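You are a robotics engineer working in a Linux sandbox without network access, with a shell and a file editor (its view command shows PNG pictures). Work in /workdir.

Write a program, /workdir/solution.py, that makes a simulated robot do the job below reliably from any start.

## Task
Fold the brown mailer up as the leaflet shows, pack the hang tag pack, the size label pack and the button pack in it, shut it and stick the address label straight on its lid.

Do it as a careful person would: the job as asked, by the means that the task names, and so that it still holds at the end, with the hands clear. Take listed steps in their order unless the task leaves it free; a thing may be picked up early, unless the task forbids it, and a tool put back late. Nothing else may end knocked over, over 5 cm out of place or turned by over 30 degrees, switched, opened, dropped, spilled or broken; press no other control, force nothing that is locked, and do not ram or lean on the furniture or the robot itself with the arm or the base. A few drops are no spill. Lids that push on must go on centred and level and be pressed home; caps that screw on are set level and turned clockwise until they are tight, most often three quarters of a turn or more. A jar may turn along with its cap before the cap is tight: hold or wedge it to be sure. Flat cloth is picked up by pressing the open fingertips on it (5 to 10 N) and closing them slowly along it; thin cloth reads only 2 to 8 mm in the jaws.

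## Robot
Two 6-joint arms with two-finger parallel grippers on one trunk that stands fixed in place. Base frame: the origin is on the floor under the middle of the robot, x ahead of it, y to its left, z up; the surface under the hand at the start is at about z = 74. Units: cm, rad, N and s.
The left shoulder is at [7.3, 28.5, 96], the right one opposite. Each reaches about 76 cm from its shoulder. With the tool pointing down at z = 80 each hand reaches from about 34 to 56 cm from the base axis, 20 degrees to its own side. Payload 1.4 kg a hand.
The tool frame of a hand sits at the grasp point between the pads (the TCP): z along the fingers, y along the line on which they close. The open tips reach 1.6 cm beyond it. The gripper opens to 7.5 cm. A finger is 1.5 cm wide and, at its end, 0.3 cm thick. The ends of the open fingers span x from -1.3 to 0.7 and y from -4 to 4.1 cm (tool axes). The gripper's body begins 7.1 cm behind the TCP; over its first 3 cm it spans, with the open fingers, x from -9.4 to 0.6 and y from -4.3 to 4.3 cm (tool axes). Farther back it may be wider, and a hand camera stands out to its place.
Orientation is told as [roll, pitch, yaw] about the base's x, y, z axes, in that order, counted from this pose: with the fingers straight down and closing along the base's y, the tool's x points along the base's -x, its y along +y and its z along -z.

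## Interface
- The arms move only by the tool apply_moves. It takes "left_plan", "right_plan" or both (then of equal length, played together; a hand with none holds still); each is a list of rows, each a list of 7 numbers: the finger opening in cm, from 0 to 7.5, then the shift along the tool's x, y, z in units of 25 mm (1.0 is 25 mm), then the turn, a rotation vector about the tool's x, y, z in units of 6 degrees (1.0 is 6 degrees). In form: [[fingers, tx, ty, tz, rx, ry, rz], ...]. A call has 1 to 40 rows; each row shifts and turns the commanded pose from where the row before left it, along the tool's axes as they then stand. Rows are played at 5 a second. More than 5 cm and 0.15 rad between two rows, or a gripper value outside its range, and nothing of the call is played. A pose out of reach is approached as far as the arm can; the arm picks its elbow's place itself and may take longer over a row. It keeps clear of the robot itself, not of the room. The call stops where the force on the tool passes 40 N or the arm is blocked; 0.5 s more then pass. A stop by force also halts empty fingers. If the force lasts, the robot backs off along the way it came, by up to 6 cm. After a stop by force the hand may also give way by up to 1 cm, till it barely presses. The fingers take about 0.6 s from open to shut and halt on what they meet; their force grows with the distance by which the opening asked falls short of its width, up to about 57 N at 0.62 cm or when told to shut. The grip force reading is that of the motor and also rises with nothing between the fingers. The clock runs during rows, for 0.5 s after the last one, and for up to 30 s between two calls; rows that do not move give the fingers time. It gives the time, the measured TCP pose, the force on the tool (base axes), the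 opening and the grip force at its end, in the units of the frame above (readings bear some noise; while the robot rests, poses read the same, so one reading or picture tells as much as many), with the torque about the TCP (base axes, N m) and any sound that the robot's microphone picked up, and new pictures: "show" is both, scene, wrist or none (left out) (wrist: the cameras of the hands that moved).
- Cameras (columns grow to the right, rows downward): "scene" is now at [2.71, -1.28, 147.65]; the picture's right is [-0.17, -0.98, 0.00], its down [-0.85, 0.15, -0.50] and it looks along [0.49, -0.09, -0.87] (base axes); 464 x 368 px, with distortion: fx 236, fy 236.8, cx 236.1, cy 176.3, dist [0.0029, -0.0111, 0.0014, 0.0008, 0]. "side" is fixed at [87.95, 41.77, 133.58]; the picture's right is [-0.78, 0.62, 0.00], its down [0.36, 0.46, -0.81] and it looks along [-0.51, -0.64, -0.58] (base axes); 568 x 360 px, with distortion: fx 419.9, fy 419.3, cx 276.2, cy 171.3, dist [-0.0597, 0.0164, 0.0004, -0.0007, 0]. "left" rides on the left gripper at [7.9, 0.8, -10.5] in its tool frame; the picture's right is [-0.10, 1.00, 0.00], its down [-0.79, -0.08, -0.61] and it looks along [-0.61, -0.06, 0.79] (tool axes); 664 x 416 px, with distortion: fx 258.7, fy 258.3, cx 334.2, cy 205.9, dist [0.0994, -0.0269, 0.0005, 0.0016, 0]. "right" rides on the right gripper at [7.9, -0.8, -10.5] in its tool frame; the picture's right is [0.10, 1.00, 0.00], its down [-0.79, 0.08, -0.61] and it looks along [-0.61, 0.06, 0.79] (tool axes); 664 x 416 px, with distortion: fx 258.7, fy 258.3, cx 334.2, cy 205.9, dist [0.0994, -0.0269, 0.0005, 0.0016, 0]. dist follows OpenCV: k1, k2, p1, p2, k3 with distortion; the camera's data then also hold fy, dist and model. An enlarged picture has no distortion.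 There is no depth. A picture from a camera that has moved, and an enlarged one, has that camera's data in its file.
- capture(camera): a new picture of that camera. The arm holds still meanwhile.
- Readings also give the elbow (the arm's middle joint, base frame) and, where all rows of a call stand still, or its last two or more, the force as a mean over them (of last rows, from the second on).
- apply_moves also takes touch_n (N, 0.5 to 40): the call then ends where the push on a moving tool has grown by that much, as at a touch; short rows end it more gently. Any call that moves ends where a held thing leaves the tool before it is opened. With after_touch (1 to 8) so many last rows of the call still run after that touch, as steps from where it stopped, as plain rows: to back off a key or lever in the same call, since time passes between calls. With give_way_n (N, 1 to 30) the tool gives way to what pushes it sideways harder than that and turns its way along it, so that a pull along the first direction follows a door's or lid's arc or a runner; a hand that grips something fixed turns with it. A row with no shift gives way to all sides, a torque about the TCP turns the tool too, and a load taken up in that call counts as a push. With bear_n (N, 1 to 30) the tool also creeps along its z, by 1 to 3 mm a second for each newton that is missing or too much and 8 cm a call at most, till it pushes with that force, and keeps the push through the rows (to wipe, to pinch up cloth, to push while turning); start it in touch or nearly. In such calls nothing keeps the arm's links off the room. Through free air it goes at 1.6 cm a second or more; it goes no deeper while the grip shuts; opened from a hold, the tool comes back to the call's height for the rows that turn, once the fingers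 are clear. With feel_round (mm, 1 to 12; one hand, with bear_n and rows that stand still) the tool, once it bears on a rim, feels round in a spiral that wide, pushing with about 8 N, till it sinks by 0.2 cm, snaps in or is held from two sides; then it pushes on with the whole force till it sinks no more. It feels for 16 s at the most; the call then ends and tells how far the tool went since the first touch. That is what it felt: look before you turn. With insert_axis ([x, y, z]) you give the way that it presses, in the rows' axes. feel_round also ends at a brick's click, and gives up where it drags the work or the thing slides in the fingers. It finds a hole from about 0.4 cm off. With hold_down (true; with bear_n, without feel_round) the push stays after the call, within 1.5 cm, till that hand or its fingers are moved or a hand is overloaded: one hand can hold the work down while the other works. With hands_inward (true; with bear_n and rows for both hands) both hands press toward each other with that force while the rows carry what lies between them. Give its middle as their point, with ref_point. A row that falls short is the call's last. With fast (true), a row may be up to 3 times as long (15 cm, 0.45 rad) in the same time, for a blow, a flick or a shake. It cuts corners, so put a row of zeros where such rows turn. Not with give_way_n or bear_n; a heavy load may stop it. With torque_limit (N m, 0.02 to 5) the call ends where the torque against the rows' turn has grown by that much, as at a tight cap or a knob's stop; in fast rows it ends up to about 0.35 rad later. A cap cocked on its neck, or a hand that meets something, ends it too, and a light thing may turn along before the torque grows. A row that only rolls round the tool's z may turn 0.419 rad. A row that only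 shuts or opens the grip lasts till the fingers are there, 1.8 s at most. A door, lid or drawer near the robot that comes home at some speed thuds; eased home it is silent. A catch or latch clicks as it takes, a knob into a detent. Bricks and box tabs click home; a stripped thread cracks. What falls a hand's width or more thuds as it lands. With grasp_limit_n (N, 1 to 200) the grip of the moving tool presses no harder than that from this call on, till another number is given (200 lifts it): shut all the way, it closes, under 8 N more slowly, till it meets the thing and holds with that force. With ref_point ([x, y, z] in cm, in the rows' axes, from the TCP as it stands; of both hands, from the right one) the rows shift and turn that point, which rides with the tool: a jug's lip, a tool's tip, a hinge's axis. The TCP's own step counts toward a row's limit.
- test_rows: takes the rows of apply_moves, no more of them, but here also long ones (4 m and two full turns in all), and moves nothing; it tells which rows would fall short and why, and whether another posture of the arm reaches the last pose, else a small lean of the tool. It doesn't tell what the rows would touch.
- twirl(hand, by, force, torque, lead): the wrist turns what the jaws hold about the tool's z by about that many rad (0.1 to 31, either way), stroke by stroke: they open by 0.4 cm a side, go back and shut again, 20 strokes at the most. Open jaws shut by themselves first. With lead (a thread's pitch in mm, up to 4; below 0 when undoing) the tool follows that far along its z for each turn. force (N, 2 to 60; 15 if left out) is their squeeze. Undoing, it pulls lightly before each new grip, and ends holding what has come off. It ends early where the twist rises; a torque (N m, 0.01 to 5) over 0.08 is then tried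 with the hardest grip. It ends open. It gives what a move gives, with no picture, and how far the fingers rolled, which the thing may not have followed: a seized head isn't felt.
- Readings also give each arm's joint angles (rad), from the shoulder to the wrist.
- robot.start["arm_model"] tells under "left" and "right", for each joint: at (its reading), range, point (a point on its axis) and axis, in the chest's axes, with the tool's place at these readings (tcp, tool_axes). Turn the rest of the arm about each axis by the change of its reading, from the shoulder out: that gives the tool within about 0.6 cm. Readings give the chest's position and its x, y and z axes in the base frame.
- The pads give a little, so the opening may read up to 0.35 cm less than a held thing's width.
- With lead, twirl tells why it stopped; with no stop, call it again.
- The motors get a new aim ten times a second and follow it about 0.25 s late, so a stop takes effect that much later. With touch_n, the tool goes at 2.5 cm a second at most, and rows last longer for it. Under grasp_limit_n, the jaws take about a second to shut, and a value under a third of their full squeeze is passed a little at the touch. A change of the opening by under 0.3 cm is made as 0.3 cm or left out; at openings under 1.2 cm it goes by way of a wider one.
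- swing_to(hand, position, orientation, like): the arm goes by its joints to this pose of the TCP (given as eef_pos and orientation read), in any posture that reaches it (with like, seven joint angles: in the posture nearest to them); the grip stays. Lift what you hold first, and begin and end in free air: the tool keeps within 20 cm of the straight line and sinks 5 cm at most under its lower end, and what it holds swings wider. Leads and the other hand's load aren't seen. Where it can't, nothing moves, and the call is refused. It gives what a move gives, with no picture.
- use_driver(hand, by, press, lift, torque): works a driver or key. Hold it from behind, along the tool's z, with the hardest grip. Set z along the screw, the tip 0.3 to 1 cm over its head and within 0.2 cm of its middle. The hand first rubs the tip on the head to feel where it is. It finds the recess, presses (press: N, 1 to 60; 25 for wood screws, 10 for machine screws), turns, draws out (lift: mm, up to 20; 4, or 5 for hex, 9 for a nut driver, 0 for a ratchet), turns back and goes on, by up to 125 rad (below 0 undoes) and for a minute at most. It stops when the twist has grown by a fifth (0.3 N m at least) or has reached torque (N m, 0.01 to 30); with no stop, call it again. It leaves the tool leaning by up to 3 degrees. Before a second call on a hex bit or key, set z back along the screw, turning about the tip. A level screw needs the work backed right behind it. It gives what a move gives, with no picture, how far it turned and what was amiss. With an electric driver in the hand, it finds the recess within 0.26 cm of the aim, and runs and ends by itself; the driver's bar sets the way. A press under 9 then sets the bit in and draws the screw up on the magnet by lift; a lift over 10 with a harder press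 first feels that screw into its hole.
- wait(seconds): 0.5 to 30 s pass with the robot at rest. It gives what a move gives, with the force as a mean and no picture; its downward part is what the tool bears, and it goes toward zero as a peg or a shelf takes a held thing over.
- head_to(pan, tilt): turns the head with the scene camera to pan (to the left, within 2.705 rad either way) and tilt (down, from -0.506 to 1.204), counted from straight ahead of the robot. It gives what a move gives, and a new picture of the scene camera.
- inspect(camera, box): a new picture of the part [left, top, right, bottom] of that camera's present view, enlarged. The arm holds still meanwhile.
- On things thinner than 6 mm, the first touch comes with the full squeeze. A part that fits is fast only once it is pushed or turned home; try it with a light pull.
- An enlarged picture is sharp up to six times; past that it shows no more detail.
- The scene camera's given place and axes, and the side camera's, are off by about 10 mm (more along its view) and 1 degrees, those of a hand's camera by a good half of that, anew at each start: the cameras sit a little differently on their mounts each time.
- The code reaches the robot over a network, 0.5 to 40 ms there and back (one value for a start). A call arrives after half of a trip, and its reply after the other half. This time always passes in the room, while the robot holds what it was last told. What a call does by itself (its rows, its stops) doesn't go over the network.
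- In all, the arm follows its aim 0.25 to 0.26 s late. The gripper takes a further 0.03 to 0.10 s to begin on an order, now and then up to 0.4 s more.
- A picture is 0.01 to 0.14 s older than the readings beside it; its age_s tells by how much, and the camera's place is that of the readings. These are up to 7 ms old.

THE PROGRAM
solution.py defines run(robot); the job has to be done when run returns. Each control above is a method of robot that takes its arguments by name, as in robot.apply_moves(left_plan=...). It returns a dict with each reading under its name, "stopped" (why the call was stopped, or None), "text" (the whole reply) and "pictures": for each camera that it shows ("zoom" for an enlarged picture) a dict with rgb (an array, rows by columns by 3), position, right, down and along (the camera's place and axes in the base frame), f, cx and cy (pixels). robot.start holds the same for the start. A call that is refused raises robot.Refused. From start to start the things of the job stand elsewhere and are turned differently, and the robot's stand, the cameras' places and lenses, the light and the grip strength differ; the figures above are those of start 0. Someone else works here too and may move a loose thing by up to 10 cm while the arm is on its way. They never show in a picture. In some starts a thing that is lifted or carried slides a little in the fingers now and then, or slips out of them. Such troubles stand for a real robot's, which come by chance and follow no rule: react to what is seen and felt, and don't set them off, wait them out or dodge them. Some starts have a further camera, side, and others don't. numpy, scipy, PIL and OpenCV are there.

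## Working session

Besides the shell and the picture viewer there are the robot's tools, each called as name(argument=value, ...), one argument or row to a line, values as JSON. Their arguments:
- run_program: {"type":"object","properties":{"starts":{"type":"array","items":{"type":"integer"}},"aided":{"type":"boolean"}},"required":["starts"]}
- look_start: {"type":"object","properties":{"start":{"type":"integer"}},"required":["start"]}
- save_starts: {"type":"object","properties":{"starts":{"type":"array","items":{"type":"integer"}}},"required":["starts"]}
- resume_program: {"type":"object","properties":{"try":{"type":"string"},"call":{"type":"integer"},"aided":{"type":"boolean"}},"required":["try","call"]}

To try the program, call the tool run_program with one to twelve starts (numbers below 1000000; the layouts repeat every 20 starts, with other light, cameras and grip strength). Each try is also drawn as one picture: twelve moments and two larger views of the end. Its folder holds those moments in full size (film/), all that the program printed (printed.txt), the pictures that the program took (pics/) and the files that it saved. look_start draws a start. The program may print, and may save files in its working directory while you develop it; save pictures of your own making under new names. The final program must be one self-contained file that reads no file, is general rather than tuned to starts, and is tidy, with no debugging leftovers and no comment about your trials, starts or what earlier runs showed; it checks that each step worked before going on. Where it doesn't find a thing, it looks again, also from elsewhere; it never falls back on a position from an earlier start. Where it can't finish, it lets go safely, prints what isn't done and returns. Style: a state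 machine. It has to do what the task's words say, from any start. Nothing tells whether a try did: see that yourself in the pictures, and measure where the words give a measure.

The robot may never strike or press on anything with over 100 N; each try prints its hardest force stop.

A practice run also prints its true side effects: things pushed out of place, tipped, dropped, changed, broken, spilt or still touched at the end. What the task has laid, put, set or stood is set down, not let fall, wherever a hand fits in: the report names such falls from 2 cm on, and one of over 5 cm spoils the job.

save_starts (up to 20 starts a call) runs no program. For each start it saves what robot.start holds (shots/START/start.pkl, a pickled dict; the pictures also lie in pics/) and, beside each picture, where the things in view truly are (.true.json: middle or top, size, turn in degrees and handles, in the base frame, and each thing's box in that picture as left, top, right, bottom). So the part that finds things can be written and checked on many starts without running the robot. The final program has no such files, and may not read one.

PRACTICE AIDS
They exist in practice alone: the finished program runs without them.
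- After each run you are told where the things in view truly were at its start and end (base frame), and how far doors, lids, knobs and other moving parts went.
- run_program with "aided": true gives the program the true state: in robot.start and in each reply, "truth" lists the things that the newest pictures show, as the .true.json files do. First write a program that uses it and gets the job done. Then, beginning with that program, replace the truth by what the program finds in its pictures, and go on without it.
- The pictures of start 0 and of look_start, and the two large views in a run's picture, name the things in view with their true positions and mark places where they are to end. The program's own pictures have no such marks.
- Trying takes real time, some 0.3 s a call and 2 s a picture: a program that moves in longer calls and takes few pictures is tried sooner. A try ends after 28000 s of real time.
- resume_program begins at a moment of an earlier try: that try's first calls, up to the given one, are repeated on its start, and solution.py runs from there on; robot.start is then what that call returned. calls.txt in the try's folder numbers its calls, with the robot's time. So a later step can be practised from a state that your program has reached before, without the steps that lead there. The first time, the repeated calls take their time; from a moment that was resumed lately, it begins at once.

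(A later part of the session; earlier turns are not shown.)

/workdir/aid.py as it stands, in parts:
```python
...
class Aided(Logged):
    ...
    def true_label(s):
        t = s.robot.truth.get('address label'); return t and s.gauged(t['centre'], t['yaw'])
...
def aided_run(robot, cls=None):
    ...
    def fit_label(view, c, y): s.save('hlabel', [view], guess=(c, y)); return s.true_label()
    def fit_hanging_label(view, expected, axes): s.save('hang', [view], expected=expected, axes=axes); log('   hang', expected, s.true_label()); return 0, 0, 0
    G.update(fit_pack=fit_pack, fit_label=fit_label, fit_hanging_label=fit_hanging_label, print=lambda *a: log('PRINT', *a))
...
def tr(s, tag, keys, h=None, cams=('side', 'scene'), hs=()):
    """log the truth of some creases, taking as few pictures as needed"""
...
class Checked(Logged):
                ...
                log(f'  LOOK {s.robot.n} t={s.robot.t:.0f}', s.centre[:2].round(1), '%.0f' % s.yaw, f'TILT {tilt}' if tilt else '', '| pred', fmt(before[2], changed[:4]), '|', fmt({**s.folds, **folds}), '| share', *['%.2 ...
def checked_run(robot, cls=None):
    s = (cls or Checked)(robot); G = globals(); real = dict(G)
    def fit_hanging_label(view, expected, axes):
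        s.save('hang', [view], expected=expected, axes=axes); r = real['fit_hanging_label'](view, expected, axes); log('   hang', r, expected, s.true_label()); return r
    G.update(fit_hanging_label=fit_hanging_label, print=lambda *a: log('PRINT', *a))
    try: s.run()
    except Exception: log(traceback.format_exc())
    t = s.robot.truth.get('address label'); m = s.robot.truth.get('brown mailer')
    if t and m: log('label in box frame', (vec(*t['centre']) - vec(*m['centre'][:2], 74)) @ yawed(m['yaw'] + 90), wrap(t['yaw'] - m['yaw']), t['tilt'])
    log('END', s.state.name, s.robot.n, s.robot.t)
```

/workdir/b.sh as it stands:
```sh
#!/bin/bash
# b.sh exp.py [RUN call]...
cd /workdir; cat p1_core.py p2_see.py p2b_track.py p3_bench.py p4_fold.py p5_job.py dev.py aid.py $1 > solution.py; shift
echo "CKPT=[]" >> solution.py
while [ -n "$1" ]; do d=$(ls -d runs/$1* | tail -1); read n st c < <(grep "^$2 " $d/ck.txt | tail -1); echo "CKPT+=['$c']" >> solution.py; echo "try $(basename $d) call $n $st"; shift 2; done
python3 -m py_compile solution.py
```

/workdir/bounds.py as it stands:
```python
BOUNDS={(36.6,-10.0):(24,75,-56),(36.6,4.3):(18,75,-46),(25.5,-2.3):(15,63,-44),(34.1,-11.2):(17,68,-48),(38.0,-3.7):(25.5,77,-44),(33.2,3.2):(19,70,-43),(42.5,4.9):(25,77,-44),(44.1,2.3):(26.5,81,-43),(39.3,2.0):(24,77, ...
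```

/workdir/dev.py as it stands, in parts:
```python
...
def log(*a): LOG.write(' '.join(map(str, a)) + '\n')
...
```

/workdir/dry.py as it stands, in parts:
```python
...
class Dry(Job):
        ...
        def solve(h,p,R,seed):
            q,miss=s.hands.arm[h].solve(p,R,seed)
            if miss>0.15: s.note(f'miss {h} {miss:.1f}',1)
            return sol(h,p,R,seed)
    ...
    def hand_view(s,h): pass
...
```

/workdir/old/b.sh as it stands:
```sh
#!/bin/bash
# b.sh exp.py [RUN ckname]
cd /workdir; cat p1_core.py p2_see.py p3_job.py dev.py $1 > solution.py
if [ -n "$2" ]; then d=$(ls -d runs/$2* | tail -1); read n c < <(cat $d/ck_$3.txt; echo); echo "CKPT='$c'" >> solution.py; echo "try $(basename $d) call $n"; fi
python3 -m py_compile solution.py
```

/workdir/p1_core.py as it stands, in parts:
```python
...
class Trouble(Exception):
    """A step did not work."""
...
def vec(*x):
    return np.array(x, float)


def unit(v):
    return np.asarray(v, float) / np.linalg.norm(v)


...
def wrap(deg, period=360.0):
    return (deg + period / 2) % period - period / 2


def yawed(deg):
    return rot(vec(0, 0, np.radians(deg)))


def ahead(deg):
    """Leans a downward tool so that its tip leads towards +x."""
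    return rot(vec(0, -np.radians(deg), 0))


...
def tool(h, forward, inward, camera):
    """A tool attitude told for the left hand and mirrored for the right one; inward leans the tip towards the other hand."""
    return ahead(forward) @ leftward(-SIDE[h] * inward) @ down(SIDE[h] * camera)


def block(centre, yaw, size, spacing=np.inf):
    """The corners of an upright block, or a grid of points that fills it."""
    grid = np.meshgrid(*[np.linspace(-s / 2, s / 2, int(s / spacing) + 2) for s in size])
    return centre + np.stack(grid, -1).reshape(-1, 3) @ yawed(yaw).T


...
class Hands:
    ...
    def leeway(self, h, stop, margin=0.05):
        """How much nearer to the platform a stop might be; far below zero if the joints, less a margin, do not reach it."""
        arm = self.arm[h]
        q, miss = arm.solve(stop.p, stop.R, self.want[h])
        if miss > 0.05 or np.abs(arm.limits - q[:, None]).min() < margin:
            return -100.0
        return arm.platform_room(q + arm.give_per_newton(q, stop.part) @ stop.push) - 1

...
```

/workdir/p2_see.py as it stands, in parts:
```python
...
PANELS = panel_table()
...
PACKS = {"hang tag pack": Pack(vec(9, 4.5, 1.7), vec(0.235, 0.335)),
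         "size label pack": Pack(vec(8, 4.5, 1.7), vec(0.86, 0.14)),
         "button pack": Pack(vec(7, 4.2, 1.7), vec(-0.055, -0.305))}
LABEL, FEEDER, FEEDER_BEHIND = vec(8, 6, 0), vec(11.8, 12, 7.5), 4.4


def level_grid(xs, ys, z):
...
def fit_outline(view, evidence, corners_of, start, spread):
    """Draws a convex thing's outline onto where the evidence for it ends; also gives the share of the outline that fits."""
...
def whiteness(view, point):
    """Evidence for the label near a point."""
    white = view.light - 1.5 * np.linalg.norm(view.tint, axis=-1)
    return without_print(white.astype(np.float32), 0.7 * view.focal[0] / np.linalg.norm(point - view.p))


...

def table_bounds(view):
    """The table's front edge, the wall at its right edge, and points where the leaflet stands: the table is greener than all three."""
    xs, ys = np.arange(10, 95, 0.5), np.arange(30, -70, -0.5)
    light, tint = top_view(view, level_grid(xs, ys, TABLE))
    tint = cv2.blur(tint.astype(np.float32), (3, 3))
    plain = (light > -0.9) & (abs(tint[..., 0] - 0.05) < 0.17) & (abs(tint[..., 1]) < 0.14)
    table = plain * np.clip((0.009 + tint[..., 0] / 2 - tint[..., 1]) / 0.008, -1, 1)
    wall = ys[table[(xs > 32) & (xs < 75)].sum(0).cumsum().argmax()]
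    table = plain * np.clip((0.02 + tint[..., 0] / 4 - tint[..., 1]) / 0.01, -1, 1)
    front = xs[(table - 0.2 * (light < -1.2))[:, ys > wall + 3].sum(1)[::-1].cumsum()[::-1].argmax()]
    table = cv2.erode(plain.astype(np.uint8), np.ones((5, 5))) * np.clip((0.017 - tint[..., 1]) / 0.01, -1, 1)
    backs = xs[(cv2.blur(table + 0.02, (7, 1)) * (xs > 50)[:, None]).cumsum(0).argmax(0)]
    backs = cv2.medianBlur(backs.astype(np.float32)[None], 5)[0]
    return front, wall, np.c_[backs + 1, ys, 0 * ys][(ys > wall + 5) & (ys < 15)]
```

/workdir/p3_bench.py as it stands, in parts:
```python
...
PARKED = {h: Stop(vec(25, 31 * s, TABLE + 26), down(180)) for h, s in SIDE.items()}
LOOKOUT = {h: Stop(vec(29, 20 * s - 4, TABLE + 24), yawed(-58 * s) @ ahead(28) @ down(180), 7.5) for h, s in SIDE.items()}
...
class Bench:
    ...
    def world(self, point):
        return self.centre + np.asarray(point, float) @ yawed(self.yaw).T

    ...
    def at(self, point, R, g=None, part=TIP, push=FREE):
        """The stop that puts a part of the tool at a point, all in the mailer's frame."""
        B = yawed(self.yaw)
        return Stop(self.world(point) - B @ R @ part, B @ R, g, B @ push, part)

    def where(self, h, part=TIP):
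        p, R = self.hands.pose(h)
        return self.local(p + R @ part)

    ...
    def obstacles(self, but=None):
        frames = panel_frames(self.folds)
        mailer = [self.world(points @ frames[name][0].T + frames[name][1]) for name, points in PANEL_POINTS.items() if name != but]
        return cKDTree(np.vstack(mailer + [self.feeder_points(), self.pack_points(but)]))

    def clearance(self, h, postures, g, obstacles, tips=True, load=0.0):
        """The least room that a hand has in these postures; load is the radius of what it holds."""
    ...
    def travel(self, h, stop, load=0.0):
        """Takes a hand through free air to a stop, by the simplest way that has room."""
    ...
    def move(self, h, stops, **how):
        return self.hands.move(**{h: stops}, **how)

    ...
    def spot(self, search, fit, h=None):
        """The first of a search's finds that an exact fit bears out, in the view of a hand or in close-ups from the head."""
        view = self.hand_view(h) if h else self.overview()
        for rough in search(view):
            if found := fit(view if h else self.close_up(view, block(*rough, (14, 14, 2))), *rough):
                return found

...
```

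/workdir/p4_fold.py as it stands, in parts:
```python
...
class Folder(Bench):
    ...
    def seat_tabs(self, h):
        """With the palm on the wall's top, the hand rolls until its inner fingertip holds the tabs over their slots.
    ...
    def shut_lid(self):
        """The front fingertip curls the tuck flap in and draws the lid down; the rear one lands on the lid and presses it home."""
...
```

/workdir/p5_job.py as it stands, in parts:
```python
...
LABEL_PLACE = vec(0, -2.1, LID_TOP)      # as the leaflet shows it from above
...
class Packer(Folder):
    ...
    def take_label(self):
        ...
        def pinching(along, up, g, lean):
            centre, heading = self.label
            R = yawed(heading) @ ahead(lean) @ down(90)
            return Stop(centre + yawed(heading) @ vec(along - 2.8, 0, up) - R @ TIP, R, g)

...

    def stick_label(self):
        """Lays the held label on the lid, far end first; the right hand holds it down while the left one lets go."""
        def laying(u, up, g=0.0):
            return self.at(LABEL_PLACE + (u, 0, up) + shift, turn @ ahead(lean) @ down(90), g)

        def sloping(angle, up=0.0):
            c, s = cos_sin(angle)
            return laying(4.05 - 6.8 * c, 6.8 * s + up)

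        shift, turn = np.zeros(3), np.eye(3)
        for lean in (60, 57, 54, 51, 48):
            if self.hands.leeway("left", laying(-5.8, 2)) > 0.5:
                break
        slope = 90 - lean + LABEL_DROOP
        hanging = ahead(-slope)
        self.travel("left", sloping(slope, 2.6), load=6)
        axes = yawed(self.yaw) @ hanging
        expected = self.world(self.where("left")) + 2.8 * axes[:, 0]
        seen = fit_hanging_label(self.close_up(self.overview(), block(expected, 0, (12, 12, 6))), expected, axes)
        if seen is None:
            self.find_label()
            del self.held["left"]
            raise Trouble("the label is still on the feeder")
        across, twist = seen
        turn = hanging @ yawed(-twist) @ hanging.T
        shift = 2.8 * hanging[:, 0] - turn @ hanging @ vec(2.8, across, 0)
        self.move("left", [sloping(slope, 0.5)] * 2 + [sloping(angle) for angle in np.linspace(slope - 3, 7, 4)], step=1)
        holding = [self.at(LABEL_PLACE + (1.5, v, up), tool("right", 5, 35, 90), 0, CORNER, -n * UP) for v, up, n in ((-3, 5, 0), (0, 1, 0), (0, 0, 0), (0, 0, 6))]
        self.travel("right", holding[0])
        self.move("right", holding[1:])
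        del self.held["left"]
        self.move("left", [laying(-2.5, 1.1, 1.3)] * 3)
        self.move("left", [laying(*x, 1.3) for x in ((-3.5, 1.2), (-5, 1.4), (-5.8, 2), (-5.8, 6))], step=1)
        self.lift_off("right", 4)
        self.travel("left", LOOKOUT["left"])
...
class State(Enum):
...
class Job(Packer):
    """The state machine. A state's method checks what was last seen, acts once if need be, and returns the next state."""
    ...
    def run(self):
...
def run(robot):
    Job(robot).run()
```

```bash
cd /workdir && python3 - <<'E'
s=open('p2_see.py').read()
a=s.index("def fit_hanging_label"); b=s.index("def table_bounds")
s=s[:a]+'''def fit_hanging_label(view, grip, axes):
    """How far the label is shifted sideways and turned in the fingers, from which it hangs along these axes; None if it is not seen."""
    def corners_of(x):
        along, across, twist, droop = x
        return grip + block(vec(LABEL_GRIP + along, across, 0), twist, LABEL) @ (axes @ ahead(-droop)).T

    start = np.zeros(4)
    x, share = fit_outline(view, whiteness(view, corners_of(start).mean(0)), corners_of, start, (0.7, 1, 12, 8))
    return x[1:3] if share > 0.45 else None


'''+s[b:]
s=s.replace("LABEL, FEEDER, FEEDER_BEHIND = vec(8, 6, 0), vec(11.8, 12, 7.5), 4.4\n","LABEL, FEEDER, FEEDER_BEHIND = vec(8, 6, 0), vec(11.8, 12, 7.5), 4.4\nLABEL_GRIP = 2.8                         # from the label's middle to where the fingertips hold it\n")
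open('p2_see.py','w').write(s)
s=open('p5_job.py').read()
s=s.replace("vec(along - 2.8, 0, up)","vec(along - LABEL_GRIP, 0, up)")
a=s.index("        axes = yawed(self.yaw) @ hanging\n"); b=s.index('        self.move("left", [sloping(slope, 0.5)] * 2')
s=s[:a]+'''        seen = self.label_in_fingers(yawed(self.yaw) @ hanging)
        if seen is None:
            self.travel("right", PARKED["right"])
            self.travel("left", LOOKOUT["left"]._replace(g=0), load=6)
            if self.spot(search_label, fit_label):
                del self.held["left"]
                raise Trouble("the label is still on the feeder")
            self.travel("left", sloping(slope, 2.6), load=6)
        else:
            across, twist = seen
            turn = hanging @ yawed(-twist) @ hanging.T
            shift = LABEL_GRIP * hanging[:, 0] - turn @ hanging @ vec(LABEL_GRIP, across, 0)
'''+s[b:]
s=s.replace('''    def stick_label(self):
''','''    def label_in_fingers(self, axes):
        """Looks with the right hand's camera at the label that hangs over the lid; gives its shift and turn if it is seen."""
        for point, inward in (((5, -3.5, 15), 3), ((3, -7, 13), 15)):
            self.travel("right", self.at(LABEL_PLACE + point, tool("right", 8, inward, 80), 7.5))
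            if (seen := fit_hanging_label(self.hand_view("right"), self.world(self.where("left")), axes)) is not None:
                return seen

    def stick_label(self):
''')
open('p5_job.py','w').write(s)
s=open('aid.py').read()
s=s.replace("log('   hang', r, expected, s.true_label()); return r","t = s.true_label(); log('   hang', r, 'true', t and ((t[0] - expected) @ axes, wrap(t[1] - s.yaw))); return r")
s=s.replace("def checked_run(robot, cls=None):","""TRACE = dict(shut_lid=['lid', 'tuck', 'back'])
def traced_move(s, h, stops, **how):
    r = Job.move(s, h, stops, **how); who = sys._getframe(1).f_code.co_name
    if who in TRACE: s.tr(who, TRACE[who], cams=('side', 'scene', 'right', 'left'), hs=(h,))
    return r
def seat(s, h):
    n = s.robot.n; r = Job.seat_tabs(s, h); log('   seat', h, r, 'calls', s.robot.n - n); return r
Checked.move = traced_move; Checked.seat_tabs = seat
def checked_run(robot, cls=None):""")
open('aid.py','w').write(s)
E
sed -n 70,120p dry.py; grep -n "def stick_label" -A42 p5_job.py
```

```text
        if r: d=(s.hands.goal('right')[0]+s.hands.goal('right')[1]@TIP-c)*(1,1,0); s.packs[n]=c+7*unit(d),y; s.note('drawn')
        return r
    def recover(s): raise GiveUp('trouble')
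import off
off.print=lambda *a: 'label lies' in str(a) or print(*a)
off.fit_pack=lambda v,n,c,y:(c,y); off.fit_label=lambda v,c,y:(c,y); off.fit_hanging_label=lambda *a:(0,0)
for n in map(int,sys.argv[1:]):
    t=time.process_time(); j=Dry(n); j.run(); print('==',n,j.state.name,j.centre,'calls',j.robot.n,'rows',j.robot.rows,'cpu %.0f'%(time.process_time()-t))
    if j.state.name!='DONE': print(getattr(j,'first',''),j.packs,j.wall,j.table_front)
    print('    ','; '.join(k.replace('moved_to_place ','') for k in Counter(j.notes) if not any(w in k for w in ('crease_outer_wall/press_on tight','do_outer_walls tight','hold_back_up tight','do_side_walls tight','do_lid tight','slide ['))))
232:    def stick_label(self):
233-        """Lays the held label on the lid, far end first; the right hand holds it down while the left one lets go."""
234-        def laying(u, up, g=0.0):
235-            return self.at(LABEL_PLACE + (u, 0, up) + shift, turn @ ahead(lean) @ down(90), g)
236-
237-        def sloping(angle, up=0.0):
238-            c, s = cos_sin(angle)
239-            return laying(4.05 - 6.8 * c, 6.8 * s + up)
240-
241-        shift, turn = np.zeros(3), np.eye(3)
242-        for lean in (60, 57, 54, 51, 48):
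243-            if self.hands.leeway("left", laying(-5.8, 2)) > 0.5:
244-                break
245-        slope = 90 - lean + LABEL_DROOP
246-        hanging = ahead(-slope)
247-        self.travel("left", sloping(slope, 2.6), load=6)
248-        seen = self.label_in_fingers(yawed(self.yaw) @ hanging)
249-        if seen is None:
250-            self.travel("right", PARKED["right"])
251-            self.travel("left", LOOKOUT["left"]._replace(g=0), load=6)
252-            if self.spot(search_label, fit_label):
253-                del self.held["left"]
254-                raise Trouble("the label is still on the feeder")
255-            self.travel("left", sloping(slope, 2.6), load=6)
256-        else:
257-            across, twist = seen
258-            turn = hanging @ yawed(-twist) @ hanging.T
259-            shift = LABEL_GRIP * hanging[:, 0] - turn @ hanging @ vec(LABEL_GRIP, across, 0)
260-        self.move("left", [sloping(slope, 0.5)] * 2 + [sloping(angle) for angle in np.linspace(slope - 3, 7, 4)], step=1)
261-        holding = [self.at(LABEL_PLACE + (1.5, v, up), tool("right", 5, 35, 90), 0, CORNER, -n * UP) for v, up, n in ((-3, 5, 0), (0, 1, 0), (0, 0, 0), (0, 0, 6))]
262-        self.travel("right", holding[0])
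263-        self.move("right", holding[1:])
264-        del self.held["left"]
265-        self.move("left", [laying(-2.5, 1.1, 1.3)] * 3)
266-        self.move("left", [laying(*x, 1.3) for x in ((-3.5, 1.2), (-5, 1.4), (-5.8, 2), (-5.8, 6))], step=1)
267-        self.lift_off("right", 4)
268-        self.travel("left", LOOKOUT["left"])
269-
270-    def rub_label(self):
271-        """Presses the label down all along its length."""
272-        def touching(u, up, n=0):
273-            return self.at(LABEL_PLACE + (u, 0, up), ahead(10) @ down(180), 3.6, CORNER, -n * UP)
274-
```

```bash
cd /workdir && cat > t14.py <<'E'
import sys; args=sys.argv[1:]; sys.argv=sys.argv[:1]
exec(open('dry.py').read())
class D2(Dry):
    def label_in_fingers(s,axes):
        for point,inward,fw,cam in (((5,-3.5,15),3,8,80),((3,-7,13),15,8,80),((5,-3.5,15),3,15,70),((6,-4,14),5,15,65)):
            st=s.at(LABEL_PLACE+point,tool('right',fw,inward,cam),7.5); q,miss=s.hands.arm['right'].solve(st.p,st.R,s.hands.want['right'])
            print(point,'leeway %.1f'%s.hands.leeway('right',st),'clear %.1f'%s.clearance('right',[q],7.5,s.obstacles()),np.degrees(q).round(),'miss %.2f'%miss)
            cam=st.p+st.R@vec(7.9,-.8,-10.5); c=s.world(s.where('left'))+2.8*axes[:,0]; d=unit(c-cam)
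            print('   dist %.0f'%np.linalg.norm(c-cam),'incidence %.0f'%np.degrees(np.arccos(abs(d@axes[:,2]))),'in picture right/down',np.degrees(np.arcsin([d@st.R@vec(.1,1,0),d@st.R@vec(-.79,.08,-.61)])).round())
        return Job.label_in_fingers(s,axes)
for x in (40.5,42.8):
    j=D2(9); j.centre=vec(x,-5,74); j.yaw=0; j.folds.update({k:90 for k in PANELS if k!='base'}); j.packs={}; j.packed=list(PACKS); j.state=State.LABEL; j.run(); print(j.state,j.notes)
E
python3 t14.py
```

```text
(5, -3.5, 15) leeway 19.9 clear 1.8 [ 32.  34.  64.  74.  92. -68.] miss 0.00
   dist 25 incidence 45 in picture right/down [ 9. -7.]
(3, -7, 13) leeway 17.8 clear -0.4 [ 24.  19.  89.  58.  80. -76.] miss 0.00
   dist 25 incidence 57 in picture right/down [ 3. -5.]
(5, -3.5, 15) leeway 18.0 clear 0.5 [ 34.  25.  79.  62.  96. -77.] miss 0.00
   dist 25 incidence 44 in picture right/down [10. -4.]
(6, -4, 14) leeway 18.5 clear 0.1 [ 32.  24.  82.  58.  94. -84.] miss 0.00
   dist 24 incidence 42 in picture right/down [10. -1.]
State.DONE ['stick_label PLAT left 1.5', 'stick_label tight left -0.0 (start -0.1 end 10.2)']
(5, -3.5, 15) leeway 22.2 clear 2.7 [ 31.  40.  54.  78.  91. -70.] miss 0.00
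   dist 25 incidence 42 in picture right/down [10. -7.]
(3, -7, 13) leeway 20.1 clear 0.4 [ 23.  24.  83.  60.  79. -77.] miss 0.00
   dist 25 incidence 55 in picture right/down [ 3. -5.]
(5, -3.5, 15) leeway 20.3 clear 1.4 [ 32.  30.  72.  64.  95. -79.] miss 0.00
   dist 25 incidence 42 in picture right/down [10. -4.]
(6, -4, 14) leeway 20.8 clear 0.9 [ 30.  29.  75.  60.  93. -86.] miss 0.00
   dist 25 incidence 40 in picture right/down [10. -1.]
State.DONE ['stick_label PLAT left 1.5', 'stick_label tight left 0.1 (start 0.2 end 10.2)']
```

```bash
cd /workdir && sed -i 's/for point, inward in (((5, -3.5, 15), 3), ((3, -7, 13), 15)):/for point, inward in (((6, -4, 16), 3), ((6, -8, 15), 12)):/' p5_job.py && cat > x.py <<'E'
TESTROWS = 0
def run(robot): checked_run(robot)
E
cp x.py xfull.py; ./b.sh x.py && python3 dry.py 3
```

```text
== 3 DONE [39.5 -4.5 74. ] calls 414 rows 2303 cpu 8
     set_front PLAT right 1.7; do_packs shift hang True [ 54. -39.]; take_label PLAT left 0.6; stick_label PLAT left 1.3; stick_label tight left 0.1 (start 0.2 end 10.2)
```

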